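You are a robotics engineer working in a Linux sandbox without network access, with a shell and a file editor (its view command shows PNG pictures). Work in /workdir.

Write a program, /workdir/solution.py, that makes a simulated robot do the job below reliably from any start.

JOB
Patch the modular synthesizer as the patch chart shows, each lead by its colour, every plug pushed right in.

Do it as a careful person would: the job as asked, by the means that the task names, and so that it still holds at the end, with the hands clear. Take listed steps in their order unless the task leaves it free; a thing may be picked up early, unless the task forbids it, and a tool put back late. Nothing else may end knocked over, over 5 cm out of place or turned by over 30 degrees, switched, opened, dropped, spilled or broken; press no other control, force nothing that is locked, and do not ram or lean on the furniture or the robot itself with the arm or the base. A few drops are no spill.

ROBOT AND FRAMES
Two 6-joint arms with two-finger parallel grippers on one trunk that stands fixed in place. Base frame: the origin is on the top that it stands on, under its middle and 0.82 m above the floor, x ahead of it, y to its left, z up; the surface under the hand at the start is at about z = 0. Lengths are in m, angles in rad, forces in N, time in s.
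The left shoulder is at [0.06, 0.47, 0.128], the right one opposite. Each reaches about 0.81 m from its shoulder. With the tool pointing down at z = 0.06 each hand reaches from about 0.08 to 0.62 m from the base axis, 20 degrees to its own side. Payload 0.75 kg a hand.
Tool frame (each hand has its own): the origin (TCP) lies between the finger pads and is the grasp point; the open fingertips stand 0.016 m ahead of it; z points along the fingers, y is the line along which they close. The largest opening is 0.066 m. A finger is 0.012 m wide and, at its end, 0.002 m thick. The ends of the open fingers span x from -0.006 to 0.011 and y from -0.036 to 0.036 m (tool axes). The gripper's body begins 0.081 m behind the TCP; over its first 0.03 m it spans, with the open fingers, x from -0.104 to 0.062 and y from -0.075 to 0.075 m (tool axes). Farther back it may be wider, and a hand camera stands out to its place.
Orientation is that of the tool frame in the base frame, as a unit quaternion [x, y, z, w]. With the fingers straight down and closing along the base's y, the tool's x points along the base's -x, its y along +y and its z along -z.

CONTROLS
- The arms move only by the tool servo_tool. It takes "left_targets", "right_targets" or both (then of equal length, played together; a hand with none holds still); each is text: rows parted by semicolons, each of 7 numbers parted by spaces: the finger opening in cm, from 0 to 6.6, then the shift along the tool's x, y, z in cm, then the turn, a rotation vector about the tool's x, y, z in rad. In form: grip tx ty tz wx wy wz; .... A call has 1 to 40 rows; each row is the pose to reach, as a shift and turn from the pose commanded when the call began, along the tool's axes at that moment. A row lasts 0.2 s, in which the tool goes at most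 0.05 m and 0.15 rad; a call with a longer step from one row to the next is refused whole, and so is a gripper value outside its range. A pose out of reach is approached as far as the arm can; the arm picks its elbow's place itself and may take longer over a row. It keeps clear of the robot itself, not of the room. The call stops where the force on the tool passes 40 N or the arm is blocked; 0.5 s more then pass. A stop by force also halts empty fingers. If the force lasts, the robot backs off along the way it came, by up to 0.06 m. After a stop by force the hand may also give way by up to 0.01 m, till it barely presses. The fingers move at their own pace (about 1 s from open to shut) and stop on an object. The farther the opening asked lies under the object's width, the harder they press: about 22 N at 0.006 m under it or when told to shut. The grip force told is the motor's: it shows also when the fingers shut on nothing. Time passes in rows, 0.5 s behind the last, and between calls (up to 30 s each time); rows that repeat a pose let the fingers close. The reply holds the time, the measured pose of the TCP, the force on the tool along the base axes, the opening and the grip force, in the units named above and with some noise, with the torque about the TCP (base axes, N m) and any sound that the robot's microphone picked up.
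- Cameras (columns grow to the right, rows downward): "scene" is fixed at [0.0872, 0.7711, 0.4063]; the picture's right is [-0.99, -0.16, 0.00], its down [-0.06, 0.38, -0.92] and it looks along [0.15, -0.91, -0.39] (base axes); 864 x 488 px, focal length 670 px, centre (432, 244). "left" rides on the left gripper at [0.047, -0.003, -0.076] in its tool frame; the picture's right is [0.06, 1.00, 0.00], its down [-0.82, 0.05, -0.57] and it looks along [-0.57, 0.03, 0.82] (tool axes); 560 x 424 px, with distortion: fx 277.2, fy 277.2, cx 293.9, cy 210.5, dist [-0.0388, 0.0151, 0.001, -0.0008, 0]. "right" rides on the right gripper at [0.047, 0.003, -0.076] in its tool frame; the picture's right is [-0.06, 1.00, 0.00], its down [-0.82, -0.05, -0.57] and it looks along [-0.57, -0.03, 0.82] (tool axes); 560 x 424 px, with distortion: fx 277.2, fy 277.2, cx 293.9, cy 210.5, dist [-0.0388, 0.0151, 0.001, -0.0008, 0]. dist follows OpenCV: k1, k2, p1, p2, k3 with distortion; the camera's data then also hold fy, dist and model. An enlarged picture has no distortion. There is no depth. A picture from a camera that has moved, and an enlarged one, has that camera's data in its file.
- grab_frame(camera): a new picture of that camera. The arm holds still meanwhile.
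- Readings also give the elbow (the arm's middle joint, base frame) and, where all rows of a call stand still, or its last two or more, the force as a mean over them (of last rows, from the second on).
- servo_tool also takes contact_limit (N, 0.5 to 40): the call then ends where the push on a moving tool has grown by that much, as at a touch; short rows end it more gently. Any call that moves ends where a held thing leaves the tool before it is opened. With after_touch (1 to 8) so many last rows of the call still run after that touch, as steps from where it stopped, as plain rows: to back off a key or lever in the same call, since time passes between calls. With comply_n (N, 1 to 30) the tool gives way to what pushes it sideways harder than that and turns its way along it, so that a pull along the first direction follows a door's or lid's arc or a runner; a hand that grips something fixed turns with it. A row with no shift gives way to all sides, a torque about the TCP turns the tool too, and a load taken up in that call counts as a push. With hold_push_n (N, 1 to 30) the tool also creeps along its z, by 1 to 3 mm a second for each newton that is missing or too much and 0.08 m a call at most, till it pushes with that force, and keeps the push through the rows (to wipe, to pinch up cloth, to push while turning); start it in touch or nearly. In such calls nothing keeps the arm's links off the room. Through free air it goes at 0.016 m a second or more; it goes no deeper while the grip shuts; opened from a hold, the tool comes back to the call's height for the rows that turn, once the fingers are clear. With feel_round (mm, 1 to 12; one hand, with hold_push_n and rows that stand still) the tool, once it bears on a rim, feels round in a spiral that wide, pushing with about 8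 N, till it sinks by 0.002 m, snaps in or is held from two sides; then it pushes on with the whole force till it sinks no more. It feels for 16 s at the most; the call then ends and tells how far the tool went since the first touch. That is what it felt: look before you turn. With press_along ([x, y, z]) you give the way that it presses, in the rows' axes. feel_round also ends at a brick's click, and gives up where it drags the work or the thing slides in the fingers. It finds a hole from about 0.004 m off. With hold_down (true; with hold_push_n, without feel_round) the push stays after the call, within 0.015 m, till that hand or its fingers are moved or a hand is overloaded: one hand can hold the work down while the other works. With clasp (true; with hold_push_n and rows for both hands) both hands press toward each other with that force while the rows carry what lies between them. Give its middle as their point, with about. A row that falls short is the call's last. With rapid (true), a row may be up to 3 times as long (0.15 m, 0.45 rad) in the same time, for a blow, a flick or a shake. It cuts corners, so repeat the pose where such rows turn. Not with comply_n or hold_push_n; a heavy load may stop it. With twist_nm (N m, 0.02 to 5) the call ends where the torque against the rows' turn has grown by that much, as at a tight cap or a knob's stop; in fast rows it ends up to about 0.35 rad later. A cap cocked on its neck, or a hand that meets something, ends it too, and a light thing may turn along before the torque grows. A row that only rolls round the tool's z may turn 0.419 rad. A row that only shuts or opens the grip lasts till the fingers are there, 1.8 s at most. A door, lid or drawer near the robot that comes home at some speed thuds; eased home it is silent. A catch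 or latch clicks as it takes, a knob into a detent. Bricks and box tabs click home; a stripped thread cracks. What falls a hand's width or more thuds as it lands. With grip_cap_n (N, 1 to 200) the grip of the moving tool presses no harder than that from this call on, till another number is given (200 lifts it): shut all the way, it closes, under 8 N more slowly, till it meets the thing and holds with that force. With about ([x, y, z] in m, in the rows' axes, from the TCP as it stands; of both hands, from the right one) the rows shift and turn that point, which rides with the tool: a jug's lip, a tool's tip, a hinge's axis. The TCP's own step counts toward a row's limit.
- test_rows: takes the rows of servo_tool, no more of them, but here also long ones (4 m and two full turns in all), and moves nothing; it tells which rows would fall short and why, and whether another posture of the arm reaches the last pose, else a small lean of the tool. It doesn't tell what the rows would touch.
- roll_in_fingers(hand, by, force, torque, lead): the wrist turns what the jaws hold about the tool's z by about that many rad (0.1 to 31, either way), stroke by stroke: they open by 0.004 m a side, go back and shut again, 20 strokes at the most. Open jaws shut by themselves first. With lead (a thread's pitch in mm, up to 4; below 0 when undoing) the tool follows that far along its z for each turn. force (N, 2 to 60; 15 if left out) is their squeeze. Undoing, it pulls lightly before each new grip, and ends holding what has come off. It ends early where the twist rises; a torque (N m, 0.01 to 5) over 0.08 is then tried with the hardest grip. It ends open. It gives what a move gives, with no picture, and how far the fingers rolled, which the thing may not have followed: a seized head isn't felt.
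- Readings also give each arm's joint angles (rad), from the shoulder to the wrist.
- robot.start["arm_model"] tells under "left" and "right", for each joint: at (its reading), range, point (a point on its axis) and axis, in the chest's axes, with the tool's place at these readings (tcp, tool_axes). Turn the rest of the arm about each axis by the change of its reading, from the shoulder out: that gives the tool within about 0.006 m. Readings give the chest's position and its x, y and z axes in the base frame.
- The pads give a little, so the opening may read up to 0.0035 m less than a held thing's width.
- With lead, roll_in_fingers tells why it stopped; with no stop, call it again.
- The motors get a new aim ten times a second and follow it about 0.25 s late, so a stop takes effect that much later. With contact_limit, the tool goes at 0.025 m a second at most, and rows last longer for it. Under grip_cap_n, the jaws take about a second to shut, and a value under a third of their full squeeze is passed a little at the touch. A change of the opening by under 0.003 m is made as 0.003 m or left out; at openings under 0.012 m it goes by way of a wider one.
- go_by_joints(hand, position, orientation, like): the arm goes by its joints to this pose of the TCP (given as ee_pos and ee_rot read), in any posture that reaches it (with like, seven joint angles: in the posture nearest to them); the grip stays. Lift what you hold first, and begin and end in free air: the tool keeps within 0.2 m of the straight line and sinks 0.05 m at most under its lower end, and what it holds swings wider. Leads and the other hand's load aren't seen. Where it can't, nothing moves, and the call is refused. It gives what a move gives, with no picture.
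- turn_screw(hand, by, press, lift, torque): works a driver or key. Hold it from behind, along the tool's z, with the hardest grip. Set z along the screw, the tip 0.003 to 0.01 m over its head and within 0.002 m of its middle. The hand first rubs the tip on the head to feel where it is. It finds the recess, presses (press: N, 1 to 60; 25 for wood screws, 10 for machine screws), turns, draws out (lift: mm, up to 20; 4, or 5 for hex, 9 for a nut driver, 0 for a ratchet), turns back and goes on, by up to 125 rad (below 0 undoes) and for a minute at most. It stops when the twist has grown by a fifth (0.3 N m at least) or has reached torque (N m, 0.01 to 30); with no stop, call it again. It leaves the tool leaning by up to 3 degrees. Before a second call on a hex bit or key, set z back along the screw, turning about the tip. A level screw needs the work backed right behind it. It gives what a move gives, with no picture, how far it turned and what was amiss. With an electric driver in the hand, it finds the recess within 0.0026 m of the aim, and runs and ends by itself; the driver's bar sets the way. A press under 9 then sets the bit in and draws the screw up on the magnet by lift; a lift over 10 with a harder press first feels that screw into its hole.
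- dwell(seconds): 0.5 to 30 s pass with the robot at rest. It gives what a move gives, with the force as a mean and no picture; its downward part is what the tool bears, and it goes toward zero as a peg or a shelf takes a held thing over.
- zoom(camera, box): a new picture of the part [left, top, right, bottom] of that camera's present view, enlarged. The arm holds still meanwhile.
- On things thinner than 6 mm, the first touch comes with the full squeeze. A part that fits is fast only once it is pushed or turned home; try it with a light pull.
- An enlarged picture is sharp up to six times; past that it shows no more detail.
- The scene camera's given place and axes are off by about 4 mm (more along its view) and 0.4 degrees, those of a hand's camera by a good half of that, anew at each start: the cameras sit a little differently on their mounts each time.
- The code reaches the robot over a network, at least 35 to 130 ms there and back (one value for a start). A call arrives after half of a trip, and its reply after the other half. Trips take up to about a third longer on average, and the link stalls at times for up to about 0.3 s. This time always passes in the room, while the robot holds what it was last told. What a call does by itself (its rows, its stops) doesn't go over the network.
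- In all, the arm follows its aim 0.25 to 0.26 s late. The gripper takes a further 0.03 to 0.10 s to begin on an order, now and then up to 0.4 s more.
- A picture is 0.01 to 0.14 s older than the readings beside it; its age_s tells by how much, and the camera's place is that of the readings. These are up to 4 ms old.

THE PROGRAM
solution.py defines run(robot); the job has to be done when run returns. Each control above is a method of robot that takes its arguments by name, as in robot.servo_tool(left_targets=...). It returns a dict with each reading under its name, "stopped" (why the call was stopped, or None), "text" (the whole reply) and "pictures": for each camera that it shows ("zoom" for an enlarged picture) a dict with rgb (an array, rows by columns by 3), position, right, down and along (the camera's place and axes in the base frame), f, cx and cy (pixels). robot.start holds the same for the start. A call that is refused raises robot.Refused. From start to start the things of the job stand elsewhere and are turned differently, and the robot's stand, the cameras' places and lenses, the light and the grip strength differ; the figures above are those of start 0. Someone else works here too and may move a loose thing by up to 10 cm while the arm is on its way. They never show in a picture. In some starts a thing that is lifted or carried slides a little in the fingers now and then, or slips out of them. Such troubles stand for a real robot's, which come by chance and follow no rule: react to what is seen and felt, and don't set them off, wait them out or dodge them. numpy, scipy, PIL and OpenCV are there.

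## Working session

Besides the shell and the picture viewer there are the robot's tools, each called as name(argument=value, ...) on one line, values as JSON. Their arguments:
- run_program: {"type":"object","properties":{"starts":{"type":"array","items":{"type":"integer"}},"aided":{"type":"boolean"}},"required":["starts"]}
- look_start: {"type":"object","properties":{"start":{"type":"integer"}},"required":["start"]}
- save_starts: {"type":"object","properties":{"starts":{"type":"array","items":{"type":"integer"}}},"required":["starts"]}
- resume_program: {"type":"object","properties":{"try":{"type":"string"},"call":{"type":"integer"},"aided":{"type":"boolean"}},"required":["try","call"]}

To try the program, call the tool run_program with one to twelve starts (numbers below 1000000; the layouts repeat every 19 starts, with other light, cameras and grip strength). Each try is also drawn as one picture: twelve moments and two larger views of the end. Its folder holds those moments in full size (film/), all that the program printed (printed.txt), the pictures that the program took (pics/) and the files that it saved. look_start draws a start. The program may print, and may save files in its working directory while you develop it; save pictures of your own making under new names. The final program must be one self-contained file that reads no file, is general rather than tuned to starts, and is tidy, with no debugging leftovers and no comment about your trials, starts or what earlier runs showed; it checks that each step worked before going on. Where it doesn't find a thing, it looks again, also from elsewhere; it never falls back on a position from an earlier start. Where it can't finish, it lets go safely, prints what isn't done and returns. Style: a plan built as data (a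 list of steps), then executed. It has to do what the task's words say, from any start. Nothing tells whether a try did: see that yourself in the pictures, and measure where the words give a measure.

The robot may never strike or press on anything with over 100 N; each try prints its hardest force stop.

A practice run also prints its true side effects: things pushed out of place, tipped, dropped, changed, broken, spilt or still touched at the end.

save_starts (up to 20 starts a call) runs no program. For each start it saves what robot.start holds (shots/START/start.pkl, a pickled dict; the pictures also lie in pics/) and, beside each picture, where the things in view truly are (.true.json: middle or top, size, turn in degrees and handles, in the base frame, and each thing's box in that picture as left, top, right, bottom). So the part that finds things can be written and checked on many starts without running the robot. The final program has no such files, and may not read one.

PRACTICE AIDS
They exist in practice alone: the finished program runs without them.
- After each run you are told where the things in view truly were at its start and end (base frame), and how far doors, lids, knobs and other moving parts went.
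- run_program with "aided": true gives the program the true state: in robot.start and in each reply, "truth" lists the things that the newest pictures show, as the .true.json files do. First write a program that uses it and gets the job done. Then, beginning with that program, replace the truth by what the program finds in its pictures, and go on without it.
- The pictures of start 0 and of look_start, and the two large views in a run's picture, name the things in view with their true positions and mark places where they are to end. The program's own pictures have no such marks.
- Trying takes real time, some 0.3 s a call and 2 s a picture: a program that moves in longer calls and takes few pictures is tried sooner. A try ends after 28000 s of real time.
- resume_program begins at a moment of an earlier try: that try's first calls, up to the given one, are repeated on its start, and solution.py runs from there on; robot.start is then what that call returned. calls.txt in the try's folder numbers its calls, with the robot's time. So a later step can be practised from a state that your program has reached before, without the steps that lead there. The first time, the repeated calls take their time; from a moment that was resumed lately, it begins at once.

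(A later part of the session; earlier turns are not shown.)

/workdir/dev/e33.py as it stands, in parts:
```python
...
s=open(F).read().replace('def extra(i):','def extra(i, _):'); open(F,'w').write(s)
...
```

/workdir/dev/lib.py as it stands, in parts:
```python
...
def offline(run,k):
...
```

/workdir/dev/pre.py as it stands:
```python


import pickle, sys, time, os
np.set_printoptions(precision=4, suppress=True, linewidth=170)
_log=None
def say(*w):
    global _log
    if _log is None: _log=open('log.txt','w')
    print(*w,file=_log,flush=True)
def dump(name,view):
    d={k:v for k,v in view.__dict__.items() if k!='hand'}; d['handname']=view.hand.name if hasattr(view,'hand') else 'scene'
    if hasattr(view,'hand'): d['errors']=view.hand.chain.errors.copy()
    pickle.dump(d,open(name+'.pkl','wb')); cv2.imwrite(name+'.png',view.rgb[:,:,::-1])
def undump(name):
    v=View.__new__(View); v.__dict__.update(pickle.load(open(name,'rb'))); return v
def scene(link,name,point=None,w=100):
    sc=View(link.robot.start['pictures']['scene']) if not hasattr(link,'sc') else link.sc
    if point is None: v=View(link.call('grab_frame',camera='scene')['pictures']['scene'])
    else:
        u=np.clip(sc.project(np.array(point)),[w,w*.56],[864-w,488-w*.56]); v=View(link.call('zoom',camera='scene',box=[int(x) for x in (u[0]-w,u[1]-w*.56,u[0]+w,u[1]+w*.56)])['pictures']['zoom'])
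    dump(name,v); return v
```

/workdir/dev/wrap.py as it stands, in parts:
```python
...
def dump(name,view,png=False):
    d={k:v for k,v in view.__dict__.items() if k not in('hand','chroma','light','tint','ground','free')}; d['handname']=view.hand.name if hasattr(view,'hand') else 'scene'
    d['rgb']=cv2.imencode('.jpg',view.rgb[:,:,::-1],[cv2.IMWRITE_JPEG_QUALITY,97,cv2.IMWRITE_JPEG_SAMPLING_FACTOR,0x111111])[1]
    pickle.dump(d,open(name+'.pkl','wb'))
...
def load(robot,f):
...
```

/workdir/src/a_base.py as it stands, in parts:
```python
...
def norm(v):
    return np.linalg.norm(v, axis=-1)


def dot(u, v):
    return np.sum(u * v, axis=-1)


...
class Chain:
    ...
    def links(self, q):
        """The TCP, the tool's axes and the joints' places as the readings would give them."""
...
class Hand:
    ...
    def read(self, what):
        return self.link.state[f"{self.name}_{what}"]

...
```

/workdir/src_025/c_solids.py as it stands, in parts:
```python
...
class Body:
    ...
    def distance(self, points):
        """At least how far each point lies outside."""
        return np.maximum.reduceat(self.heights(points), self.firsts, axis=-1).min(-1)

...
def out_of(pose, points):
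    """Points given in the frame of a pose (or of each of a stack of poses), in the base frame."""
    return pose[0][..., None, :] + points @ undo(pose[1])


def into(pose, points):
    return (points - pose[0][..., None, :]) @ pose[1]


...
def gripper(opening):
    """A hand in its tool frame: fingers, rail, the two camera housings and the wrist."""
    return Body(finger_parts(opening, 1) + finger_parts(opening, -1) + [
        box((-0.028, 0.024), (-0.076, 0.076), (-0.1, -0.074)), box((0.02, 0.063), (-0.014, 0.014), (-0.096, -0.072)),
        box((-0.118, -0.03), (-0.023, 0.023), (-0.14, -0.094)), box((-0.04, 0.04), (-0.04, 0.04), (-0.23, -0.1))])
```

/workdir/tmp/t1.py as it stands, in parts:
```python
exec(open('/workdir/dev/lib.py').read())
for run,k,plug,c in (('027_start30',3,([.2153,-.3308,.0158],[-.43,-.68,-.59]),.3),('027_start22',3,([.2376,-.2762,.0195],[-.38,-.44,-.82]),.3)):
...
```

```bash
cd /workdir; sed -n 381,729p src/g_job.py
```

```text
                return pose
        raise Trouble("the synthesizer is not where it was")

    def watch(self, hand, pose, place, sights):
        """Place the other hand's camera so that it sees a plug go into its jack, from the side and from a new one."""
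        postures = np.vstack([hand.chain.true_joints(*raised(pose, (0.02, 0.0, 0.07))), hand.chain.true_joints(*backed(pose, 0.05))])
        points = place + np.array([0.0, 0.004, 0.008, 0.011, 0.014, 0.017, 0.02, 0.024, 0.03, 0.04])[:, None] * UP
        heading, novelty = unit(pose[1][:2, 0]), looking(np.zeros(3), sights, 0.45)

        def wish(sights):
            return 2.5 * (unit(sights[:, :2]) @ heading) ** 2 + 8 * (sights[:, 2] + 0.62) ** 2 + novelty(sights)

        self.go_to_see([hand.other], points, (0.25, 0.42), wish, (postures, 0.012))
        sights.append(unit(place - hand.other.camera_at(*hand.other.pose())[0]))

    def sight_pin(self, hand, lead, jack, pose, sights):
        """Measure the plug that hovers over a jack; returns the jack's place as the holder sees it."""
        views = [self.jack_view(eye, [jack]) for eye in (hand, hand.other)[:1 + bool(sights)]]
        held = views[0].tcp, views[0].tool_axes
        for _ in range(3):
            self.watch(hand, pose, self.panel.jack(jack), sights)
            views.append(self.jack_view(hand.other, [jack]))
            shift, rough = agree(views), measure_plug(views, lead.colour, to_world(held, hand.hold))
            plug, sure = measure_pin(views, lead.colour, rough or to_world(held, hand.hold))
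            if sure:
                break
        if not sure and rough is None:
            raise Trouble(f"the {lead.name} plug can't be made out in the {hand.name} hand")
        hand.hold = to_tool(held, plug)
        return self.panel.jack(jack) + shift

    def set_plug(self, hand, lead, jack):
        """Bring an upright plug to its jack, slip it in and push it home."""
        (p, rot), sights, nudge = self.bring_over(hand, jack), [], np.zeros(3)
        for _ in range(4):
            hand.move(p + 0.02 * UP, rot, pace=0.015)
            hand.settle(p + 0.02 * UP, rot, 0.003, hand.hold[0], 2)
            hand.rest()
            self.check_held(hand)
            place = self.sight_pin(hand, lead, jack, (p, rot), sights)
            if not is_upright(hand.hold):
                break
            p, rot = aim((place + nudge, -UP), hand.hold, rot)
            if self.enter(hand, p, rot):
                return self.push_home(hand, lead, jack, place, rot)
            nudge -= 0.5 * self.stray(hand, lead, jack)
            nudge -= unit(nudge) * beyond(norm(nudge), 0.0014)
        hand.move(p + 0.07 * UP, rot)
        raise Trouble(f"the pin doesn't find jack {jack}" if is_upright(hand.hold) else "the plug has shifted in the fingers")

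    def stray(self, hand, lead, jack):
        """How far beside its jack both cameras see the tip of a pin that didn't go in."""
        views = [self.jack_view(eye, [jack]) for eye in (hand, hand.other)]
        place = self.panel.jack(jack) + agree(views)
        plug, sure = measure_pin(views, lead.colour, to_world((views[0].tcp, views[0].tool_axes), hand.hold))
        return sure * (plug[0] + PIN * plug[1] - place) * [1, 1, 0]

    def height(self, hand, p, rot):
        """How far the plug in a hand is above where the pose (p, rot) has it."""
        return hand.miss(p, rot, hand.hold[0])[2]

    def enter(self, hand, p, rot):
        """Slip the pin into the jack with a light push; tells whether it is in.

        The joints stick and slip, so the pin is aimed over and over until it stops on the arc
        along which the shoulder will take it to the hole.
        """
        tip = hand.hold[0] + PIN * hand.hold[1]
        for within in np.linspace(0.0003, 0.0008, 14):
            off, arc = hand.miss(p + PIN * UP, rot, tip), hand.chain.jacobian(hand.joints(), tip)[:, 1]
            if norm(off - arc * off[2] / arc[2]) < within and -0.0005 < off[2] < 0.0065:
                break
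            hand.move(p + PIN * UP + arc * np.clip(off[2], 0.002, 0.0045) / arc[2], rot, pace=0.003)
        hand.sink(off[2] + 0.004, tip)
        if self.height(hand, p, rot) > 0.0105:
            self.push(hand, p, rot, (2, 4))
        if self.height(hand, p, rot) > 0.0112:
            return False
        hand.way = np.sign(hand.chain.true_joints(p, rot) - hand.chain.true_joints(p + PIN * UP, rot)) * [0, 1, 1, 1, 1, 1]
        return True

    def push(self, hand, p, rot, forces):
        """Push straight down.  The soft joints would push askew, so each is wound up by its share."""
        pad, side = hand.hold[0] - hand.hold[1] * slant_and_behind(hand.hold)[1], np.zeros(3)
        for force in forces:
            q = hand.chain.true_joints(p + beyond(self.height(hand, p, rot), 0.003) * UP, rot)
            wind = hand.chain.jacobian(q, hand.hold[0]).T @ (side - force * UP) / STIFFNESS
            hand.servo([hand.chain.read_pose(q + hand.lead[:, 0] + hand.lead[:, 1] * hand.way + wind)] * 3)
            side[:2] -= 600 * hand.miss(p, rot, pad)[:2]
            if force >= 8 and self.height(hand, p, rot) < 0.0:
                break

    def standing_out(self, hand, lead, jack):
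        """How far both cameras see a plug stand out of its jack; None if they can't tell."""
        views = [self.jack_view(eye, [jack]) for eye in (hand, hand.other)]
        return measure_seat(views, lead.colour, self.panel.jack(jack) + agree(views))

    def push_home(self, hand, lead, jack, place, rot):
        """Push a plug that is in its jack until it is seen to be home, and let it go."""
        self.plugged.add(jack)
        if lead.cord is None:
            lead.cord = arch((place, -UP), self.room.far_end)
        for forces in ((2, 5, 8, 10, 12, 14, 15), (5, 9, 12, 15, 17), (6, 10, 14, 17, 20)):
            self.push(hand, *aim((place, -UP), hand.hold, rot, 0.02), forces)
            hand.rest()
            height = self.standing_out(hand, lead, jack)
            if height is None or height < HOME_WITHIN:
                break
            hand.hold = to_tool(hand.pose(), (place + height * UP, -UP))
            if not is_upright(hand.hold):
                break
        self.let_go(hand, 0.019, 0.04)
        self.refurnish()
        height = self.standing_out(hand, lead, jack)
        if height is None or height > HOME_WITHIN:
            raise Trouble(f"the {lead.name} plug is not seen to be home in jack {jack}")
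        self.home.add(jack)

    def press_again(self, lead, jack):
        """Look at a jack in which a plug was left, and push that home if it stands out."""
        plug, hold = self.examine(lead, jack), hold_at(UPRIGHT, ON_BARREL)
        if plug is None:
            self.plugged.discard(jack)
            lead.place = self.panel.jack(jack)
            raise Trouble(f"jack {jack} has no plug in it")
        if plug[0][2] < PANEL_Z + HOME_WITHIN:
            return self.home.add(jack)
        cord = lead.cord if jack == lead.jacks[0] or len(self.seated(lead)) == 1 else lead.cord[::-1]
        self.room.far_end, self.room.tethered = (cord[-1] - (BARREL + RELIEF) * UP, -UP), False
        self.refurnish(but=jack)
        options = [(*self.room.plan_setting(hand, hold, plug[0], cord[8]), hand) for hand in self.hands]
        pose, _, hand = min(options, key=lambda option: option[1])
        if pose is None:
            raise Trouble(f"no hand can reach jack {jack}")
        hand.grip = 0.019
        self.go(hand, hand.chain.true_joints(*backed(pose, 0.05)))
        self.watch(hand, pose, self.panel.jack(jack), [])
        views = [self.jack_view(eye, [jack]) for eye in (hand, hand.other)]
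        place = self.panel.jack(jack) + agree(views)
        plug = measure_plug(views, lead.colour, plug) or plug
        self.close_on(hand, hold, aim((plug[0], -UP), hold, pose[1]))
        hand.hold = to_tool(hand.pose(), (place + (plug[0][2] - PANEL_Z) * UP, -UP))
        self.push_home(hand, lead, jack, place, pose[1])

    # ---- moving cords

    def pull_cord(self, cord, pulls, anchor):
        """Take a cord with the hand that can best do one of the pulls, and leave it at the end of that.

        The cord springs after the rising fingers and would jam on them, so they lean towards its anchor.
        """
        options = [(*self.room.plan_pull(hand, cord, pulls), hand) for hand in self.hands if pulls]
        _, rot, path, hand = min(options, key=lambda option: option[0], default=(None,) * 4)
        if path is None:
            raise Trouble("no hand can take the cord")
        hand.grip = AJAR
        self.go(hand, hand.chain.true_joints(*backed((path[0], rot), 0.04)))
        hand.move(path[0], rot, pace=0.015)
        hand.settle(path[0], rot, 0.002, PAD, 2)
        hand.set_grip(0.0)
        hand.follow(hand.chain.true_joints(path[1:], rot), pace=0.015)
        hand.set_grip(AJAR)
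        lean = 0.55 * (anchor - path[-1]) * [1, 1, 0] / max(norm((anchor - path[-1])[:2]), 0.11)
        way_out = hand.chain.true_joints(path[-1] + np.arange(0.01, 0.13, 0.01)[:, None] * (UP + lean), rot)
        hand.follow([hand.joints(), *way_out[np.cumprod(hand.chain.room(way_out) > 0.0) > 0]])
        return path[-1] + rot @ PAD

    def pull_free(self, lead, plug):
        """Drag a plug that no hand can take to a free spot, by its cord."""
        views = list(self.views_of(along_plug(plug, np.linspace(0, 0.1, 11)), (0.24, 0.36), 3))[-1]
        cord, _ = trace_cord(views, lead.colour, measure_plug(views, lead.colour, plug) or plug, length=0.11)
        tops = [top_of(seated) for seated in self.seated(lead)] or [cord[-1] * [1, 1, 0]]
        targets = tops[0] * [1, 1, 0] + self.room.rng.uniform([-0.2, -0.2, 0.04], [0.2, 0.2, 0.06], (3000, 3))
        costs = (60 * beyond(0.07, self.room.free_space(targets)) + 3 * norm(targets - cord[0]) + 30 * beyond(0.2, norm(targets[:, :2]))
                 + 30 * beyond(0.04, norm(targets - cord[0])))
        pulls = []
        for k in range(4, len(cord) - 1, 2):
            reach = 0.82 * (CORD - k * STEP)
            totals = costs + unless(norm(targets - tops[0]) < reach) + 0.1 * k
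            pulls.append((k, swing(cord[k], targets[np.argmin(totals)], tops, [reach]), totals.min()))
        lead.place = self.pull_cord(cord, pulls, tops[0]) * [1, 1, 0.4]

    def dress(self, lead, places):
        """Bend the loop of a finished lead over, so that it lies low and away from some places."""
        tops, s = lead.cord[[0, -1]], np.linspace(0, 1, 12)[:, None, None]
        targets = tops.mean(0) * [1, 1, 0] + self.room.rng.uniform([-0.14, -0.14, 0.06], [0.14, 0.14, 0.12], (6000, 3))
        loops = np.vstack([(1 - s) ** 2 * top + 2 * s * (1 - s) * (top + 0.03 * UP) + s ** 2 * targets for top in tops])
        harm = nuisance(loops, places)
        costs = (60 * harm.max(0) + 200 * harm.mean(0) + 15 * targets[:, 2] - 5 * self.panel.local(targets)[:, 0]
                 + unless(self.room.free_space(targets) > 0.026))
        for other in self.leads:
            if other.place is not None and len(self.seated(other)) < 2:
                costs += 15 * beyond(0.12, norm((targets - other.place)[:, :2]))
        pulls = []
        for k in range(len(lead.cord) // 3, 2 * len(lead.cord) // 3 + 1, 2):
            reaches = 0.8 * np.array([k * STEP, CORD - k * STEP])
            slack = reaches - norm(targets[:, None] - tops)
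            totals = costs + unless(slack.min(1) > 0) + 15 * slack.sum(1)
            if totals.min() < np.inf:
                pulls.append((k, swing(lead.cord[k], targets[np.argmin(totals)], tops, reaches), totals.min()))
        target = self.pull_cord(lead.cord, pulls, tops.mean(0))
        lead.cord = loops[:, np.argmin(norm(targets - target))]

    def tidy(self):
        """Bend the finished cords out of the way of the jacks that are still empty."""
        places = np.array([self.panel.jack(jack) for lead in self.leads for jack in lead.jacks if jack not in self.plugged])
        leads = [lead for lead in self.leads if self.home.issuperset(lead.jacks)] if len(places) else []
        for _ in range(3):
            lead = max(leads, key=lambda lead: nuisance(lead.cord, places).max(), default=None)
            if lead is None or nuisance(lead.cord, places).max() < 0.022:
                return
            leads.remove(lead)
            try:
                self.dress(lead, places)
            except Trouble as trouble:
                say(f"{lead.name} lead: {trouble}")
            self.regroup()

    # ---- the steps

    def lay_down(self, hand, lead):
        """Put the plug in a hand down on a free spot near by, and let it go."""
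        q = self.room.plan_laying(hand)
        path = None if q is None else self.room.route(hand, q)
        if path is not None:
            hand.follow(path)
        self.lose(hand, lead)
        self.let_go(hand, AJAR, 0.04)

    def lose(self, hand, lead):
        """Note that the plug of a lead has left a hand."""
        lead.place = hand.pose()[0] * [1, 1, 0] + 0.03 * UP
        lead.cord = arch(self.room.far_end, to_world(hand.pose(), hand.hold))

    def regroup(self):
        """Open the hands that hold no plug, and see how things stand."""
        for hand in self.hands:
            if hand.hold is None and hand.grip < AJAR:
                self.let_go(hand, AJAR, 0.04)
        self.refurnish()
        self.survey()

    def recover(self, lead, jack, give_up):
        """After trouble, part the hands.  One keeps a loose plug, or lays it down if `give_up`."""
        holders = [hand for hand in self.hands if hand.hold and jack not in self.plugged]
        keeper = next((hand for hand in holders if hand.grips_plug()), None)
        if holders and keeper is None:
            self.lose(holders[0], lead)
        for hand in self.hands:
            if hand is not keeper and hand.grip < WIDE:
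                self.let_go(hand, max(hand.grip, 0.019), 0.04)
        if keeper and give_up:
            self.lay_down(keeper, lead)
        self.refurnish()
        if give_up or keeper is None:
            self.survey()

    def plug_in(self, lead, jack):
        """Get a plug of a lead home in a jack."""
        failures = 0
        for attempt in range(TRIES):
            try:
                if attempt:
                    self.recover(lead, jack, failures > 3)
                if jack in self.plugged:
                    return self.press_again(lead, jack)
                hand = next((hand for hand in self.hands if hand.hold), None)
                if hand is None:
                    hand, failures = self.pick_up(lead, jack), 0
                for _ in range(3):
                    if is_upright(hand.hold):
                        return self.set_plug(hand, lead, jack)
                    hand = self.hand_over(hand, lead, jack)
                raise Trouble("the plug doesn't come upright")
            except FAULTS as fault:
                say(f"{lead.name} lead, jack {jack}: {fault}; trying again")
                failures += 1
        self.recover(lead, jack, True)
        raise Trouble(f"the {lead.name} lead is not home in jack {jack}")

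    def inspect(self):
        """Look at all plugs once more, a few at a time, and closely at those that leave a doubt."""
        leads = {jack: lead for lead in self.leads for jack in lead.jacks if jack in self.home}
        for column in range(0, 6, 2):
            doubtful = [jack for jack in leads if jack[0] in (column, column + 1)]
            for views, shift in self.close_views(doubtful, 4) if doubtful else ():
                heights = {jack: measure_seat(views, leads[jack].colour, self.panel.jack(jack) + shift) for jack in doubtful}
                doubtful = [jack for jack, height in heights.items() if height is None or height > HOME_WITHIN]
                if not doubtful:
                    break
            for jack in doubtful:
                try:
                    plug = self.examine(leads[jack], jack)
                    if plug is None or plug[0][2] > PANEL_Z + HOME_WITHIN:
                        self.home.discard(jack)
                except Trouble as trouble:
                    say(trouble)

    def withdraw(self):
        """Let go of everything, and take both hands clear."""
        for hand in self.hands:
            if hand.grip < AJAR:
                self.let_go(hand, AJAR, 0.04)
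        for hand in sorted(self.hands, key=lambda hand: -hand.pose()[0][2]):
            self.go(hand, hand.parked)

    # ---- the plan

    def undone(self):
        return [(lead, jack) for lead in self.leads for jack in lead.jacks if jack not in self.home]

    def patch_steps(self):
        """The steps for what is still undone.  Leads that would lie over other leads' jacks come last."""
        steps, left = [], [lead for lead in self.leads if not self.home.issuperset(lead.jacks)]
        while left:
            lead = min(left, key=lambda lead: (
                sum(covers(lead, jack) for other in left if other is not lead for jack in other.jacks), min(lead.jacks)))
            left.remove(lead)
            place = self.panel.centre if lead.place is None else lead.place
            for jack in sorted(set(lead.jacks) - self.home, key=lambda jack: norm(self.panel.jack(jack) - place)):
                steps += [("plug_in", lead, jack), ("survey",)]
            steps.append(("tidy",))
        return steps + [("inspect",)]


def execute(job, plan):
    """Carry out the steps of a plan; tells whether all of them worked."""
    worked = True
    for action, *arguments in plan:
        try:
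            getattr(job, action)(*arguments)
        except FAULTS as fault:
            say(f"{action} did not work out: {fault}")
            worked = False
    return worked


def run(robot):
    job = Job(robot)
    preparation = [("calibrate",), ("read_chart",), ("find_leads",)]
    ready = all(any(execute(job, [step]) for _ in range(ROUNDS)) for step in preparation)
    for _ in range(ROUNDS):
        if ready and job.undone():
            execute(job, job.patch_steps())
    execute(job, [("withdraw",)])
    if not job.leads:
        say("Not done: no lead is patched.")
    for lead, jack in job.undone():
        say(f"Not done: the {lead.name} lead is not home in the jack in column {jack[0] + 1}, row {jack[1] + 1}.")
```

```bash
cd /workdir; cat src/c_solids.py; cat dev/lib.py; cat solution.py | tail -40
```

```text
# ---------------------------------------------------------------- keeping clear

def box(x, y, z):
    return np.array(list(itertools.product(x, y, z)))


class Body:
    """A few convex parts, each given by its corners."""

    def __init__(self, parts, fine=0.012):
        planes = [np.unique(ConvexHull(corners).equations.round(7), axis=0) for corners in parts]
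        self.planes, self.firsts = np.vstack(planes), np.cumsum([0] + [len(p) for p in planes[:-1]])
        self.points = np.vstack([np.linspace(a, b, int(norm(a - b) / fine) + 2)
                                 for corners, faces in zip(parts, planes)
                                 for a, b in itertools.combinations(corners, 2)
                                 if np.sum(np.abs(np.c_[[a, b], [1, 1]] @ faces.T).max(0) < 1e-6) >= 2])

    def heights(self, points):
        return points @ self.planes[:, :3].T + self.planes[:, 3]

    def distance(self, points):
        """At least how far each point lies outside."""
        return np.maximum.reduceat(self.heights(points), self.firsts, axis=-1).min(-1)

    def blocks(self, starts, ends):
        """Whether each line from a start to an end passes through a part."""
        a, b = self.heights(starts), self.heights(ends)
        share = a / np.where(a == b, 1e-12, a - b)
        enter = np.maximum.reduceat(np.where(a > 0, np.where(b > 0, 2.0, share), 0.0), self.firsts, axis=-1)
        leave = np.minimum.reduceat(np.where(b > 0, share, 1.0), self.firsts, axis=-1)
        return np.any(enter < leave, axis=-1)

    def gap(self, pose, other, other_pose=(np.zeros(3), np.eye(3))):
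        return np.minimum(other.distance(into(other_pose, out_of(pose, self.points))).min(-1),
                          self.distance(into(pose, out_of(other_pose, other.points))).min(-1))


def out_of(pose, points):
    """Points given in the frame of a pose (or of each of a stack of poses), in the base frame."""
    return pose[0][..., None, :] + points @ undo(pose[1])


def into(pose, points):
    return (points - pose[0][..., None, :]) @ pose[1]


def finger_parts(opening, side):
    tip = np.vstack([box((-0.0015, 0.009), (0, 0.002), (0.016,)), box((-0.024, 0.02), (0.005, 0.024), (-0.03,))])
    root = box((-0.03, 0.031), (0.005, 0.029), (-0.074, -0.03))
    return [(part + [0, opening / 2, 0]) * [1, side, 1] for part in (tip, root)]


@functools.lru_cache(None)
def gripper(opening):
    """A hand in its tool frame: fingers, rail, the two camera housings and the wrist."""
    return Body(finger_parts(opening, 1) + finger_parts(opening, -1) + [
        box((-0.028, 0.024), (-0.076, 0.076), (-0.1, -0.074)), box((0.02, 0.063), (-0.014, 0.014), (-0.096, -0.072)),
        box((-0.118, -0.03), (-0.023, 0.023), (-0.14, -0.094)), box((-0.04, 0.04), (-0.04, 0.04), (-0.23, -0.1))])
import glob,os
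for _f in sorted(glob.glob('/workdir/src/*.py')): exec(open(_f).read().replace('__name__','"x"'))
exec(open('/workdir/dev/pre.py').read())
say=print
def lastrun(): return sorted(glob.glob('/workdir/runs/0*'))[-1]
def rect(v,o,ea,eb,ra,rb,step,tick):
    a=np.arange(ra[0],ra[1],step); b=np.arange(rb[0],rb[1],step)
    im=v.sample(v.rgb,o+a[None,:,None]*ea+b[:,None,None]*eb)[:,:,::-1].copy()
    im=(255*(im/255.)**.6).astype(np.uint8); ov=im.copy()
    for k in range(int(np.ceil(ra[0]/tick)),int(ra[1]/tick)+1):
        x=int(round((k*tick-ra[0])/step)); cv2.line(ov,(x,0),(x,len(b)),(0,255,255) if k==0 else (255,255,0),1); cv2.putText(im,f'{k*tick*1000:.0f}',(x+1,12),0,.35,(0,0,255),1)
    for k in range(int(np.ceil(rb[0]/tick)),int(rb[1]/tick)+1):
        y=int(round((k*tick-rb[0])/step)); cv2.line(ov,(0,y),(len(a),y),(0,255,255) if k==0 else (255,255,0),1); cv2.putText(im,f'{k*tick*1000:.0f}',(1,y-1),0,.35,(0,0,255),1)
    return cv2.addWeighted(im,.75,ov,.25,0)
def tile(ims,cols,name='/workdir/tmp/m.png'):
    h=max(i.shape[0] for i in ims); w=max(i.shape[1] for i in ims)
    ims=[np.pad(i,((0,h-i.shape[0]+2),(0,w-i.shape[1]+2),(0,0))) for i in ims]
    ims+=[np.zeros_like(ims[0])]*(-len(ims)%cols)
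    cv2.imwrite(name,np.vstack([np.hstack(ims[i:i+cols]) for i in range(0,len(ims),cols)]))
def draw_plug(v,plug,im=None,col=(0,255,255)):
    im=(255*(v.rgb[:,:,::-1]/255.)**.7).astype(np.uint8) if im is None else im
    pts,w=outline(plug,v.place); seen=in_sight(v,pts)
    for u,s in zip(v.project(pts),seen): cv2.circle(im,tuple((u*16).astype(int)),20,col if s else (0,0,255),-1,cv2.LINE_AA,4)
    a,b=v.project(np.array([plug[0],plug[0]+PIN*plug[1]])); cv2.line(im,tuple((a*16).astype(int)),tuple((b*16).astype(int)),(0,255,0),1,cv2.LINE_AA,4)
    return im
def white_of(v,P):
    px=[v.sample(v.rgb.astype(np.float32),(P.jack(k)+np.array([[[0,.012,0],[0,-.012,0]]])))[0] for k in P.rings(v)]
    return np.median(np.vstack(px),0)

def undump(name):
    v=View.__new__(View); v.__dict__.update(pickle.load(open(name,'rb')))
    if v.rgb.ndim<3: v.rgb=cv2.imdecode(v.rgb,1)[:,:,::-1].copy()
    return v
def V(run,n): return undump(glob.glob(f'/workdir/runs/{run}*/v{n:03d}.pkl')[0])
def offline(run,k):
    src=''.join(open(f).read() for f in sorted(glob.glob('/workdir/src/*.py')))
    d,hs,ls,pl,n,_=pickle.load(open(glob.glob(f'/workdir/runs/{run}*/state{k:02d}.pkl')[0],'rb'))
    class R: pass
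    r=R(); r.start=d['start0']; job=Job(r); job.__dict__.update(d); job.panel=Panel(*job.panel)
    for h,x in zip(job.hands,hs): h.chain.errors=x.pop('errors'); h.__dict__.update(x)
    job.leads=[Lead(l['colour'],*l['jacks']) for l in ls]
    for a,l in zip(job.leads,ls): a.__dict__.update(l)
    if pl is not None: job.plugged=set(pl)
    if 'readings' in d: job.link.state=d['readings']
    job.refurnish(); return job
def draw_cords(v,im):
    for name,c in getattr(v,'cords',{}).items():
        col=cv2.cvtColor(np.uint8([[[HUES[name]/2,255,150]]]),cv2.COLOR_HSV2BGR)[0,0].tolist()
        for u in v.project(c[::2]): cv2.circle(im,tuple((u*16).astype(int)),26,(255,255,255),-1,cv2.LINE_AA,4); cv2.circle(im,tuple((u*16).astype(int)),16,col,-1,cv2.LINE_AA,4)
    return im
    """Carry out the steps of a plan; tells whether all of them worked."""
    worked = True
    for action, *arguments in plan:
        try:
            getattr(job, action)(*arguments)
        except FAULTS as fault:
            say(f"{action} did not work out: {fault}")
            worked = False
    return worked


def run(robot):
    job = Job(robot)
    preparation = [("calibrate",), ("read_chart",), ("find_leads",)]
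    ready = all(any(execute(job, [step]) for _ in range(ROUNDS)) for step in preparation)
    for _ in range(ROUNDS):
        if ready and job.undone():
            execute(job, job.patch_steps())
    execute(job, [("withdraw",)])
    if not job.leads:
        say("Not done: no lead is patched.")
    for lead, jack in job.undone():
        say(f"Not done: the {lead.name} lead is not home in the jack in column {jack[0] + 1}, row {jack[1] + 1}.")
import pickle
def run(robot):
    st=pickle.load(open('/workdir/runs/027_start22/state00.pkl','rb'))[0]['start0']
    class R: pass
    r=R(); r.start=st; job=Job(r); job.link.robot=robot; job.link.state=robot.start
    rng=np.random.default_rng(1); out=[]
    h=job.hands[1]; p0,r0=h.read_pose(); n=200000
    rot=Rotation.from_quat(rng.normal(size=(n,4))).as_matrix(); p=rng.uniform([.08,-.55,.02],[.4,-.05,.35],(n,3))
    q=h.chain.read_joints(p,rot); ok=(h.chain.room(q)>0.08)&(rot[:,2,2]<0.1)&(np.abs(q[:,3])<1.9)&((q[:,2]>2.0)|(rng.random(n)<.15))
    for i in np.flatnonzero(ok)[:700]:
        path=np.linspace(h.joints(),q[i],9)[1:]; P,Rr=h.chain.read_pose(path)
        rows=[np.r_[6.6,100*r0.T@(a-p0),turn_of(r0.T@b)] for a,b in zip(P,Rr)]
        try: t=robot.test_rows(right_targets='; '.join(' '.join(f'{x:.4f}' for x in row) for row in rows))['text']
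        except robot.Refused as e: t='REFUSED '+str(e)
        out.append((path,t))
    pickle.dump((out,job.hands[0].joints()),open('probe.pkl','wb'))
    print(out[0][1][:300])
```

```bash
cd /workdir; cat > tmp/pr.py <<'EOF'
exec(open('/workdir/dev/lib.py').read())
import re,collections
out,lj=pickle.load(open('/workdir/runs/028_start22/probe.pkl','rb'))
c=collections.Counter(re.sub(r'[-\d.]+','#',t)[:170] for p,t in out)
for k,v in c.most_common(14): print(v,k)
job=offline('027_start22',0); h=job.hands[1]
print(h.chain.points, h.chain.axes, h.chain.at, h.chain.low,h.chain.high)
EOF
python3 tmp/pr.py; grep -h "meet the robot" runs/027*/log.txt | cut -c1-300 | head -5
```

```text
490 every row is in reach
44 right hand would fall short: row # (row #: joint # at its end (# is at the shoulder); short by # m and # rad; another posture of the arm reaches the last pose)
38 right hand would fall short: row # (row #: the arm would meet the robot's body; short by # m and # rad; no clear posture reaches the last pose from here; it does with the
30 right hand would fall short: row #, # (row #: the arm would meet the robot's body; short by # m and # rad; no clear posture reaches the last pose from here)
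30 right hand would fall short: row #, # (row #: joint # at its end (# is at the shoulder); short by # m and # rad; another posture of the arm reaches the last pose)
26 right hand would fall short: row # (row #: the arm would meet the robot's body; short by # m and # rad; no clear posture reaches the last pose from here)
20 right hand would fall short: row #, #, # (row #: joint # at its end (# is at the shoulder); short by # m and # rad; another posture of the arm reaches the last pose)
9 right hand would fall short: row #, #, # (row #: the arm would meet the robot's body; short by # m and # rad; no clear posture reaches the last pose from here)
3 right hand would fall short: row #, #, #, # (row #: joint # at its end (# is at the shoulder); short by # m and # rad; another posture of the arm reaches the last pose)
3 right hand would fall short: row #, # (row #: the arm would meet the robot's body; short by # m and # rad; no clear posture reaches the last pose from here; it does with 
2 right hand would fall short: row #, #, #, # (row #: the arm would meet the robot's body; short by # m and # rad; no clear posture reaches the last pose from here)
1 right hand would fall short: row #, #, # (row #: the arm would meet the robot's body; short by # m and # rad; no clear posture reaches the last pose from here; it does wi
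1 right hand would fall short: row #, #, # (row #: the arm would meet the robot's body; short by # m and # rad; another posture of the arm reaches the last pose)
1 right hand would fall short: row #, # (row #: joint # at its end (# is at the shoulder); short by # m and # rad; no clear posture reaches the last pose from here)
[[ 0.0599 -0.4701  0.08  ]
 [ 0.0599 -0.4701  0.128 ]
 [ 0.1384 -0.3729  0.4072]
 [ 0.2633 -0.218   0.4274]
 [ 0.3258 -0.1406  0.4376]
 [ 0.3248 -0.1415  0.3328]] [[ 0.      0.      1.    ]
 [-0.7782  0.628   0.    ]
 [-0.7782  0.628   0.    ]
 [ 0.6247  0.7743  0.1012]
 [-0.7784  0.6278  0.0022]
 [-0.0097 -0.0085 -0.9999]] [0.8919 0.2248 1.2446 0.0023 1.6848 0.8906] [-3.0543 -1.8151  0.0349 -3.0543 -1.8326 -3.0543] [3.0543 1.2217 3.1067 3.0543 2.1991 3.0543]
[361 581s] REPLY None ["right hand out of reach,approached as far as the arm can: row 19 (row 19: the arm would meet the robot's body; short by 0.011 m and 0.0 rad)"]
[387 641s] REPLY None ["right hand out of reach,approached as far as the arm can: row 4 (row 4: the arm would meet the robot's body; short by 0.009 m and 0.0 rad)"]
[417 715s] REPLY None ["right hand out of reach,approached as far as the arm can: row 12 (row 12: the arm would meet the robot's body; short by 0.003 m and 0.0 rad)"]
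[358 565s] REPLY None ["right hand out of reach,approached as far as the arm can: row 2 (row 2: the arm would meet the robot's body; short by 0.012 m and 0.0 rad)"]
[1327 2136s] REPLY None ["right hand out of reach,approached as far as the arm can: row 3 (row 3: the arm would meet the robot's body; short by 0.004 m and 0.0 rad)"]
```

```bash
cd /workdir; cat > tmp/pr.py <<'EOF'
exec(open('/workdir/dev/lib.py').read())
import re,collections
out,lj=pickle.load(open('/workdir/runs/028_start22/probe.pkl','rb'))
job=offline('027_start22',0); h=job.hands[1]; ch=h.chain
Q=[];L=[]
for p,t in out:
    m=re.search(r'row (\d+): (.*?);',t)
    if not m: Q+=list(p[-3:]); L+=[0]*3
    elif 'body' in m.group(2):
        k=int(m.group(1))-1; Q+=[p[k]]+list(p[max(k-2,0):k]); L+=[1]+[0]*len(p[max(k-2,0):k])
print(collections.Counter(re.search(r'joint \d',t).group(0) for p,t in out if 'joint' in t))
for p,t in [x for x in out if 'joint' in x[1]][:5]: print(np.round(p[-1],2),t[:200])
Q=np.array(Q);L=np.array(L); print(len(Q),L.sum())
P,R,J=ch.links(Q)
body=gripper(0.066)
sh=ch.shoulder
ped=np.array([[sh[0],sh[1],z] for z in np.linspace(0,.128,8)])
d_ped=body.distance(into((P,R),ped)).min(-1)
up=np.stack([J[1]+s*(J[2]-J[1]) for s in np.linspace(0,1,12)],1)
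d_up=body.distance(into((P,R),up)).min(-1)
fo=np.stack([J[2]+s*(J[4]-J[2]) for s in np.linspace(0,.6,8)],1)
d_fo=body.distance(into((P,R),fo)).min(-1)
tr=np.array([[0,0,z] for z in np.linspace(0,.6,16)])
d_tr=body.distance(into((P,R),tr)).min(-1)
wr=norm(J[4]-sh); wxy=norm((J[4]-sh)[:,:2])
np.set_printoptions(precision=3,suppress=True,linewidth=200)
F=np.c_[d_ped,d_up,d_fo,d_tr,wr,wxy,Q]
o=np.argsort(np.minimum(d_ped,d_up)[L==1]); print(F[L==1][o][::4])
print(); o=np.argsort(np.minimum(d_ped,d_up)[L==0]); print(F[L==0][o][:25])
pickle.dump((Q,L),open('tmp/ql.pkl','wb'))
EOF
python3 tmp/pr.py
```

```text
Counter({'joint 6': 97, 'joint 4': 1})
[ 0.63 -0.14  2.72 -1.32  1.27 -2.6 ] right hand would fall short: row 6, 7, 8 (row 6: joint 6 at its end (1 is at the shoulder); short by 0.012 m and 1.344 rad; another posture of the arm reaches the last pose)
[-0.98  0.07  2.88  1.61  1.11  2.51] right hand would fall short: row 7, 8 (row 7: joint 6 at its end (1 is at the shoulder); short by 0.007 m and 0.698 rad; another posture of the arm reaches the last pose)
[ 0.53 -0.72  2.37 -1.13  1.45 -2.41] right hand would fall short: row 7, 8 (row 7: joint 6 at its end (1 is at the shoulder); short by 0.006 m and 0.855 rad; another posture of the arm reaches the last pose)
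[ 1.17 -0.16  1.89  0.08  1.77 -1.95] right hand would fall short: row 7, 8 (row 7: joint 6 at its end (1 is at the shoulder); short by 0.01 m and 1.798 rad; another posture of the arm reaches the last pose)
[ 0.5   0.25  1.91 -0.09  1.36 -2.92] right hand would fall short: row 7, 8 (row 7: joint 6 at its end (1 is at the shoulder); short by 0.006 m and 0.873 rad; another posture of the arm reaches the last pose)
1803 111
[[ 0.009  0.011  0.047  0.25   0.2    0.153  0.621 -0.531  2.666 -0.055  1.66   2.387]
 [ 0.013  0.013  0.059  0.311  0.201  0.108 -0.115 -0.836  2.66   0.027  1.436 -2.153]
 [ 0.031  0.026  0.056  0.269  0.245  0.245  0.092  0.21   2.506  0.271  1.978 -0.159]
 [ 0.029  0.072  0.055  0.368  0.229  0.197 -1.158  0.752  2.563  0.596  1.274  0.585]
 [ 0.036  0.033  0.075  0.295  0.167  0.139 -1.019 -0.471  2.78   0.698  1.44  -2.968]
 [ 0.06   0.035  0.061  0.32   0.241  0.176 -0.769 -0.516  2.519  0.306  1.865 -1.38 ]
 [ 0.047  0.039  0.078  0.352  0.199  0.183 -1.158 -0.231  2.669  0.485  1.416 -1.685]
 [ 0.042  0.042  0.045  0.207  0.152  0.061  1.166 -1.062  2.831 -0.51   1.048 -0.964]
 [ 0.051  0.046  0.071  0.268  0.197  0.197  1.136  0.203  2.674 -0.718  1.618  1.957]
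 [ 0.048  0.048  0.073  0.214  0.207  0.182  0.756 -0.317  2.64  -0.547  1.405 -0.29 ]
 [ 0.049  0.063  0.075  0.262  0.231  0.204  0.376 -0.273  2.555 -0.296  1.399 -1.354]
 [ 0.052  0.099  0.061  0.383  0.221  0.219 -1.003  0.326  2.591  0.628  1.296 -0.496]
 [ 0.058  0.055  0.054  0.345  0.21   0.141 -0.457 -0.648  2.631 -0.147  1.345 -2.205]
 [ 0.056  0.056  0.063  0.296  0.183  0.173 -0.752 -0.183  2.725  0.758  1.349  0.487]
 [ 0.058  0.067  0.058  0.312  0.238  0.231 -0.983 -0.01   2.529  0.281  1.391  0.971]
 [ 0.06   0.075  0.07   0.192  0.253  0.25   1.055  0.101  2.476 -0.292  1.473  1.98 ]
 [ 0.061  0.103  0.056  0.405  0.257  0.243 -1.2    0.596  2.46   0.218  1.285 -0.581]
 [ 0.064  0.075  0.072  0.397  0.181  0.155 -1.091  0.68   2.732  1.237  1.475 -0.347]
 [ 0.066  0.066  0.072  0.318  0.242  0.221 -0.033 -0.179  2.515 -0.185  1.346 -0.279]
 [ 0.068  0.071  0.062  0.428  0.258  0.218 -0.051 -0.3    2.458  0.02   1.356  1.062]
 [ 0.09   0.071  0.064  0.413  0.303  0.283 -1.307 -0.022  2.289  0.342  1.855 -1.607]
 [ 0.072  0.095  0.077  0.401  0.283  0.282 -1.253  0.407  2.365  0.463  1.448  1.399]
 [ 0.079  0.072  0.07   0.415  0.289  0.288 -0.508  0.409  2.344  0.45   1.725  0.382]
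 [ 0.074  0.092  0.077  0.181  0.287  0.286  1.065  0.241  2.353 -0.207  1.629  0.222]
 [ 0.079  0.076  0.058  0.299  0.308  0.306 -0.238  0.475  2.272 -0.184  1.809 -0.992]
 [ 0.082  0.077  0.033  0.405  0.312  0.311  0.086  0.453  2.255 -0.182  1.794  2.735]
 [ 0.085  0.108  0.074  0.147  0.319  0.312  1.135  0.584  2.227 -0.161  1.569 -1.261]
 [ 0.151  0.1    0.056  0.422  0.369  0.078 -1.253 -0.887  2.029  0.483  1.917  0.532]]

[[ 0.062  0.031  0.041  0.33   0.278  0.149 -0.758 -0.705  2.385  0.024  2.066 -1.157]
 [ 0.031  0.031  0.076  0.234  0.232  0.072  0.778 -1.035  2.552 -0.251  1.804  0.124]
 [ 0.034  0.034  0.067  0.406  0.256  0.214 -0.26  -0.317  2.466 -0.114  1.789 -0.427]
 [ 0.062  0.035  0.048  0.222  0.277  0.252  0.719 -0.131  2.386  0.003  2.016 -1.381]
 [ 0.088  0.036  0.047  0.317  0.239  0.19  -0.632 -0.421  2.525  0.593  2.029  1.237]
 [ 0.045  0.037  0.058  0.214  0.206  0.078  0.213 -1.005  2.643  0.352  1.723 -0.972]
 [ 0.042  0.038  0.07   0.26   0.209  0.079  0.997 -1.001  2.633 -0.231  1.483  2.94 ]
 [ 0.054  0.039  0.041  0.374  0.274  0.236 -0.675 -0.237  2.401  0.107  1.899  0.779]
 [ 0.056  0.04   0.07   0.214  0.181  0.138  0.362 -0.57   2.73   0.802  1.247  2.882]
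 [ 0.058  0.041  0.055  0.206  0.224  0.121  0.71  -0.796  2.579  0.283  1.223  2.566]
 [ 0.047  0.043  0.077  0.27   0.12   0.105 -0.591 -0.453  2.94   1.069  1.545 -1.781]
 [ 0.064  0.044  0.064  0.185  0.26   0.189  1.233 -0.487  2.452 -0.25   1.61  -0.513]
 [ 0.048  0.044  0.044  0.183  0.18   0.122  0.623 -0.691  2.733  1.05   1.056  2.508]
 [ 0.046  0.046  0.071  0.285  0.214  0.079 -0.429 -1.003  2.616  0.091  1.545 -0.381]
 [ 0.072  0.046  0.044  0.27   0.275  0.22   0.403 -0.352  2.394  0.301  2.053 -1.364]
 [ 0.047  0.047  0.041  0.296  0.122  0.115  0.502 -0.302  2.931 -1.876  1.168  0.827]
 [ 0.047  0.047  0.079  0.283  0.221  0.114 -0.598 -0.827  2.59   0.811  1.67   1.509]
 [ 0.066  0.048  0.048  0.207  0.27   0.247  0.447 -0.126  2.414  0.335  1.964 -1.967]
 [ 0.056  0.048  0.047  0.191  0.243  0.24   0.358  0.106  2.514  0.617  1.932 -2.262]
 [ 0.048  0.049  0.065  0.247  0.203  0.203  0.187  0.13   2.654  0.996  1.492  2.072]
 [ 0.069  0.049  0.061  0.189  0.139  0.123  0.522 -0.404  2.876  1.723  1.081  1.279]
 [ 0.063  0.049  0.073  0.385  0.265  0.219 -0.925 -0.317  2.434  0.387  1.68   0.309]
 [ 0.066  0.049  0.054  0.247  0.11   0.072 -1.003 -0.821  2.971  1.107  0.796 -1.295]
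 [ 0.057  0.049  0.049  0.238  0.251  0.195  0.654 -0.43   2.483  0.003  1.652  2.301]
 [ 0.081  0.049  0.054  0.358  0.294  0.095 -0.229 -0.913  2.324 -0.259  1.925  1.255]]
```

```bash
cd /workdir; cat > tmp/pr2.py <<'EOF'
exec(open('/workdir/dev/lib.py').read())
Q,L=pickle.load(open('tmp/ql.pkl','rb'))
job=offline('027_start22',0); h=job.hands[1]; ch=h.chain
np.set_printoptions(precision=3,suppress=True,linewidth=220)
P,R,J=ch.links(Q)
sh=ch.shoulder
def seg(a,b,pts):
    ab=b-a; s=np.clip(dot(pts-a[:,None],ab[:,None])/dot(ab,ab)[:,None],0,1); return norm(pts-a[:,None]-s[...,None]*ab[:,None]),s
body=gripper(.066); pts=out_of((P,R),body.points)
foot=J[1]*[1,1,0]
dp,sp=seg(foot,J[1],pts); du,su=seg(J[1],J[2],pts); df,sf=seg(J[2],J[3],pts)
# wrist
w=np.stack([J[3],J[4],J[5]],1); dwp,_=seg(foot,J[1],w); dwu,_=seg(J[1],J[2],w)
m=np.minimum(dp.min(1),du.min(1))
print('fail count by m',np.histogram(m[L==1],np.arange(0,.16,.01))[0]); print('ok   count by m',np.histogram(m[L==0],np.arange(0,.16,.01))[0])
for i in np.flatnonzero(L==1)[np.argsort(-m[L==1])][:40]:
    a=dp[i].argmin(); b=du[i].argmin()
    print(np.r_[dp[i,a],sp[i,a]],body.points[a],'|',np.r_[du[i,b],su[i,b]],body.points[b],'|',df[i].min().round(3),'z',pts[i,:,2].min().round(3),'y',pts[i,:,1].min().round(2),'x',pts[i,:,0].min().round(2),Q[i].round(2))
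EOF
python3 tmp/pr2.py
```

```text
fail count by m [ 1  4  4  8  7 10 14 18 10 18  7  5  0  1  2]
ok   count by m [  0   0   0   3   5  13   8  18  26  42  38  73  62  88 108]
[0.211 1.   ] [ 0.024 -0.076 -0.074] | [0.187 0.348] [ 0.024 -0.076 -0.1  ] | 0.048 z 0.296 y -0.66 x 0.04 [-1.21 -0.92  2.21  0.98  1.52  0.5 ]
[0.197 1.   ] [0.009 0.035 0.016] | [0.164 0.494] [ 0.031  0.062 -0.03 ] | 0.058 z 0.077 y -0.29 x 0.07 [ 1.16  0.29  1.87  0.06  1.93 -1.41]
[0.179 1.   ] [ 0.009 -0.035  0.016] | [0.148 0.394] [ 0.031 -0.062 -0.03 ] | 0.042 z 0.279 y -0.66 x 0.03 [-1.25 -0.89  2.03  0.48  1.92  0.53]
[0.143 0.639] [ 0.031 -0.062 -0.03 ] | [0.149 0.052] [ 0.031 -0.062 -0.03 ] | 0.066 z 0.009 y -0.8 x 0.11 [-1.2   0.23  2.29  0.54  1.6  -0.11]
[0.141 0.682] [0.009 0.035 0.016] | [0.137 0.235] [ 0.031  0.062 -0.03 ] | 0.044 z 0.033 y -0.82 x 0.1 [-1.16  0.21  2.19  0.14  1.66 -0.92]
[0.174 1.   ] [-0.118  0.023 -0.094] | [0.118 0.502] [-0.118 -0.023 -0.094] | 0.031 z 0.254 y -0.68 x 0.02 [-1.33 -0.7   2.2   0.79  2.1   2.21]
[0.167 1.   ] [-0.018  0.076 -0.1  ] | [0.117 0.691] [-0.118  0.023 -0.094] | 0.003 z 0.212 y -0.74 x 0.05 [-1.31 -0.32  2.44  1.32  2.05 -2.92]
[0.116 0.322] [-0.002  0.035  0.016] | [0.133 0.083] [-0.01   0.062 -0.03 ] | 0.055 z -0.02 y -0.56 x 0.17 [ 0.06  0.34  2.3  -0.28  1.5  -1.25]
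[0.114 0.543] [-0.03  -0.062 -0.03 ] | [0.128 0.176] [-0.028 -0.076 -0.074] | 0.061 z -0.035 y -0.78 x 0.04 [-1.25  0.41  2.37  0.46  1.45  1.4 ]
[0.113 0.658] [-0.118  0.023 -0.094] | [0.121 0.02 ] [-0.118  0.023 -0.094] | 0.055 z -0.019 y -0.47 x 0.11 [ 0.87  0.24  2.46 -0.59  1.31 -1.79]
[0.11  0.665] [-0.028  0.076 -0.1  ] | [0.108 0.192] [ 0.024  0.076 -0.1  ] | 0.054 z -0.034 y -0.48 x 0.09 [ 1.07  0.4   2.71 -1.33  1.64 -0.35]
[0.106 0.934] [ 0.024 -0.076 -0.074] | [0.105 0.039] [ 0.024 -0.076 -0.074] | 0.051 z 0.023 y -0.74 x 0.1 [-1.14  0.01  2.52  0.62  1.37  0.37]
[0.147 1.   ] [ 0.063 -0.005 -0.072] | [0.104 0.434] [ 0.031  0.062 -0.03 ] | 0.052 z 0.21 y -0.67 x 0.05 [-1.26 -0.66  2.36  0.76  2.05 -1.37]
[0.112 1.   ] [ 0.009 -0.035  0.016] | [0.104 0.135] [ 0.009 -0.035  0.016] | 0.064 z 0.166 y -0.76 x 0.07 [-1.26 -0.31  2.26  0.44  1.99 -0.02]
[0.102 0.323] [0.009 0.035 0.016] | [0.115 0.077] [ 0.031  0.062 -0.03 ] | 0.053 z -0.046 y -0.44 x 0.13 [ 0.95  0.4   2.34 -0.39  1.57 -0.38]
[0.102 0.514] [-0.002 -0.035  0.016] | [0.101 0.154] [ 0.031 -0.062 -0.03 ] | 0.052 z -0.037 y -0.67 x 0.16 [-0.51  0.41  2.34  0.45  1.73  0.38]
[0.101 0.178] [-0.002  0.035  0.016] | [0.139 0.168] [ 0.021  0.062 -0.03 ] | 0.056 z -0.058 y -0.39 x 0.05 [ 1.14  0.58  2.23 -0.16  1.57 -1.26]
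[0.099 0.84 ] [-0.03   0.062 -0.03 ] | [0.1  0.05] [-0.03   0.062 -0.03 ] | 0.064 z 0.011 y -0.45 x 0.1 [ 0.87  0.17  2.4  -0.33  1.53 -1.41]
[0.099 0.696] [0.009 0.033 0.016] | [0.106 0.   ] [0.009 0.033 0.016] | 0.059 z 0.079 y -0.53 x 0.16 [ 0.18 -0.09  2.37 -0.15  1.69  0.24]
[0.119 0.73 ] [-0.002  0.033  0.016] | [0.096 0.354] [-0.03  -0.062 -0.03 ] | 0.045 z 0.071 y -0.8 x 0.01 [-1.37  0.16  2.32  0.37  1.94  2.  ]
[0.096 0.834] [-0.03   0.062 -0.03 ] | [0.098 0.   ] [-0.03   0.062 -0.03 ] | 0.042 z 0.012 y -0.49 x 0.15 [ 0.27 -0.01  2.44  0.07  1.37 -2.28]
[0.109 1.   ] [0.009 0.035 0.016] | [0.096 0.263] [ 0.031  0.062 -0.03 ] | 0.067 z 0.091 y -0.79 x 0.08 [-1.31 -0.02  2.29  0.34  1.86 -1.61]
[0.095 0.621] [ 0.031  0.062 -0.03 ] | [0.097 0.   ] [ 0.024  0.076 -0.074] | 0.039 z 0.017 y -0.49 x 0.15 [ 0.29 -0.29  2.59 -0.05  1.03 -0.99]
[0.095 0.535] [-0.002 -0.035  0.016] | [0.111 0.032] [-0.002 -0.035  0.016] | 0.04 z 0.011 y -0.55 x 0.15 [ 0.09  0.45  2.26 -0.18  1.79  2.73]
[0.094 0.325] [0.009 0.035 0.016] | [0.101 0.   ] [ 0.031  0.062 -0.03 ] | 0.042 z -0.0 y -0.68 x 0.15 [-0.64  0.06  2.46  0.09  1.35 -0.87]
[0.093 0.5  ] [ 0.003 -0.076 -0.1  ] | [0.097 0.199] [ 0.04  -0.04  -0.206] | 0.05 z -0.023 y -0.47 x 0.07 [0.37 0.06 2.8  1.2  1.03 0.05]
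[0.093 0.367] [0.009 0.035 0.016] | [0.123 0.   ] [0.009 0.033 0.016] | 0.06 z -0.005 y -0.42 x 0.09 [ 1.07  0.24  2.35 -0.21  1.63  0.22]
[0.092 0.671] [-0.002 -0.035  0.016] | [0.1   0.157] [-0.03  -0.062 -0.03 ] | 0.05 z 0.032 y -0.49 x 0.14 [ 0.5   0.12  2.34 -0.14  1.63  2.02]
[0.097 1.   ] [-0.03  -0.062 -0.03 ] | [0.092 0.098] [-0.03  -0.062 -0.03 ] | 0.045 z 0.033 y -0.72 x 0.07 [-0.89 -0.    2.44  0.19  1.56  2.22]
[0.092 0.463] [-0.002 -0.035  0.016] | [0.113 0.24 ] [-0.03  -0.062 -0.03 ] | 0.044 z -0.014 y -0.39 x 0.06 [ 1.24  0.57  2.24 -0.12  1.78  2.53]
[0.092 0.429] [0.009 0.035 0.016] | [0.114 0.01 ] [ 0.031  0.054 -0.03 ] | 0.065 z 0.028 y -0.49 x 0.14 [ 0.46  0.07  2.4  -0.16  1.53 -0.12]
[0.092 1.   ] [ 0.031 -0.062 -0.03 ] | [0.092 0.   ] [ 0.031 -0.062 -0.03 ] | 0.046 z 0.054 y -0.59 x 0.15 [-0.05 -0.3   2.46  0.02  1.36  1.06]
[0.091 1.   ] [ 0.031  0.062 -0.03 ] | [0.091 0.001] [ 0.031  0.062 -0.03 ] | 0.047 z 0.053 y -0.41 x 0.08 [ 1.04 -0.27  2.46 -0.15  1.38 -1.07]
[0.091 0.78 ] [ 0.031  0.062 -0.03 ] | [0.096 0.   ] [ 0.031  0.062 -0.03 ] | 0.054 z 0.042 y -0.58 x 0.15 [-0.03 -0.18  2.52 -0.18  1.35 -0.28]
[0.091 0.711] [ 0.031 -0.062 -0.03 ] | [0.094 0.119] [ 0.024 -0.076 -0.074] | 0.06 z -0.022 y -0.55 x 0.15 [ 0.57  0.34  2.58 -0.63  1.41  1.7 ]
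[0.089 0.664] [-0.002  0.035  0.016] | [0.095 0.085] [0.009 0.035 0.016] | 0.044 z -0.014 y -0.6 x 0.14 [-0.24  0.47  2.27 -0.18  1.81 -0.99]
[0.088 0.388] [ 0.009 -0.035  0.016] | [0.106 0.09 ] [ 0.031 -0.062 -0.03 ] | 0.045 z -0.014 y -0.62 x 0.14 [-0.14  0.29  2.36 -0.05  1.51  0.96]
[0.088 0.755] [-0.118 -0.023 -0.094] | [0.092 0.046] [-0.118 -0.023 -0.094] | 0.061 z -0.016 y -0.56 x 0.11 [-0.1   0.37  2.55  0.51  1.49  1.77]
[0.087 0.585] [-0.002 -0.035  0.016] | [0.094 0.527] [-0.118  0.023 -0.094] | 0.033 z 0.043 y -0.63 x 0.13 [-0.28  0.31  2.33 -0.28  1.86 -2.74]
[0.087 0.393] [0.009 0.035 0.016] | [0.116 0.   ] [0.009 0.033 0.016] | 0.051 z -0.044 y -0.54 x 0.15 [ 0.24  0.5   2.28 -0.24  1.81  0.38]
```

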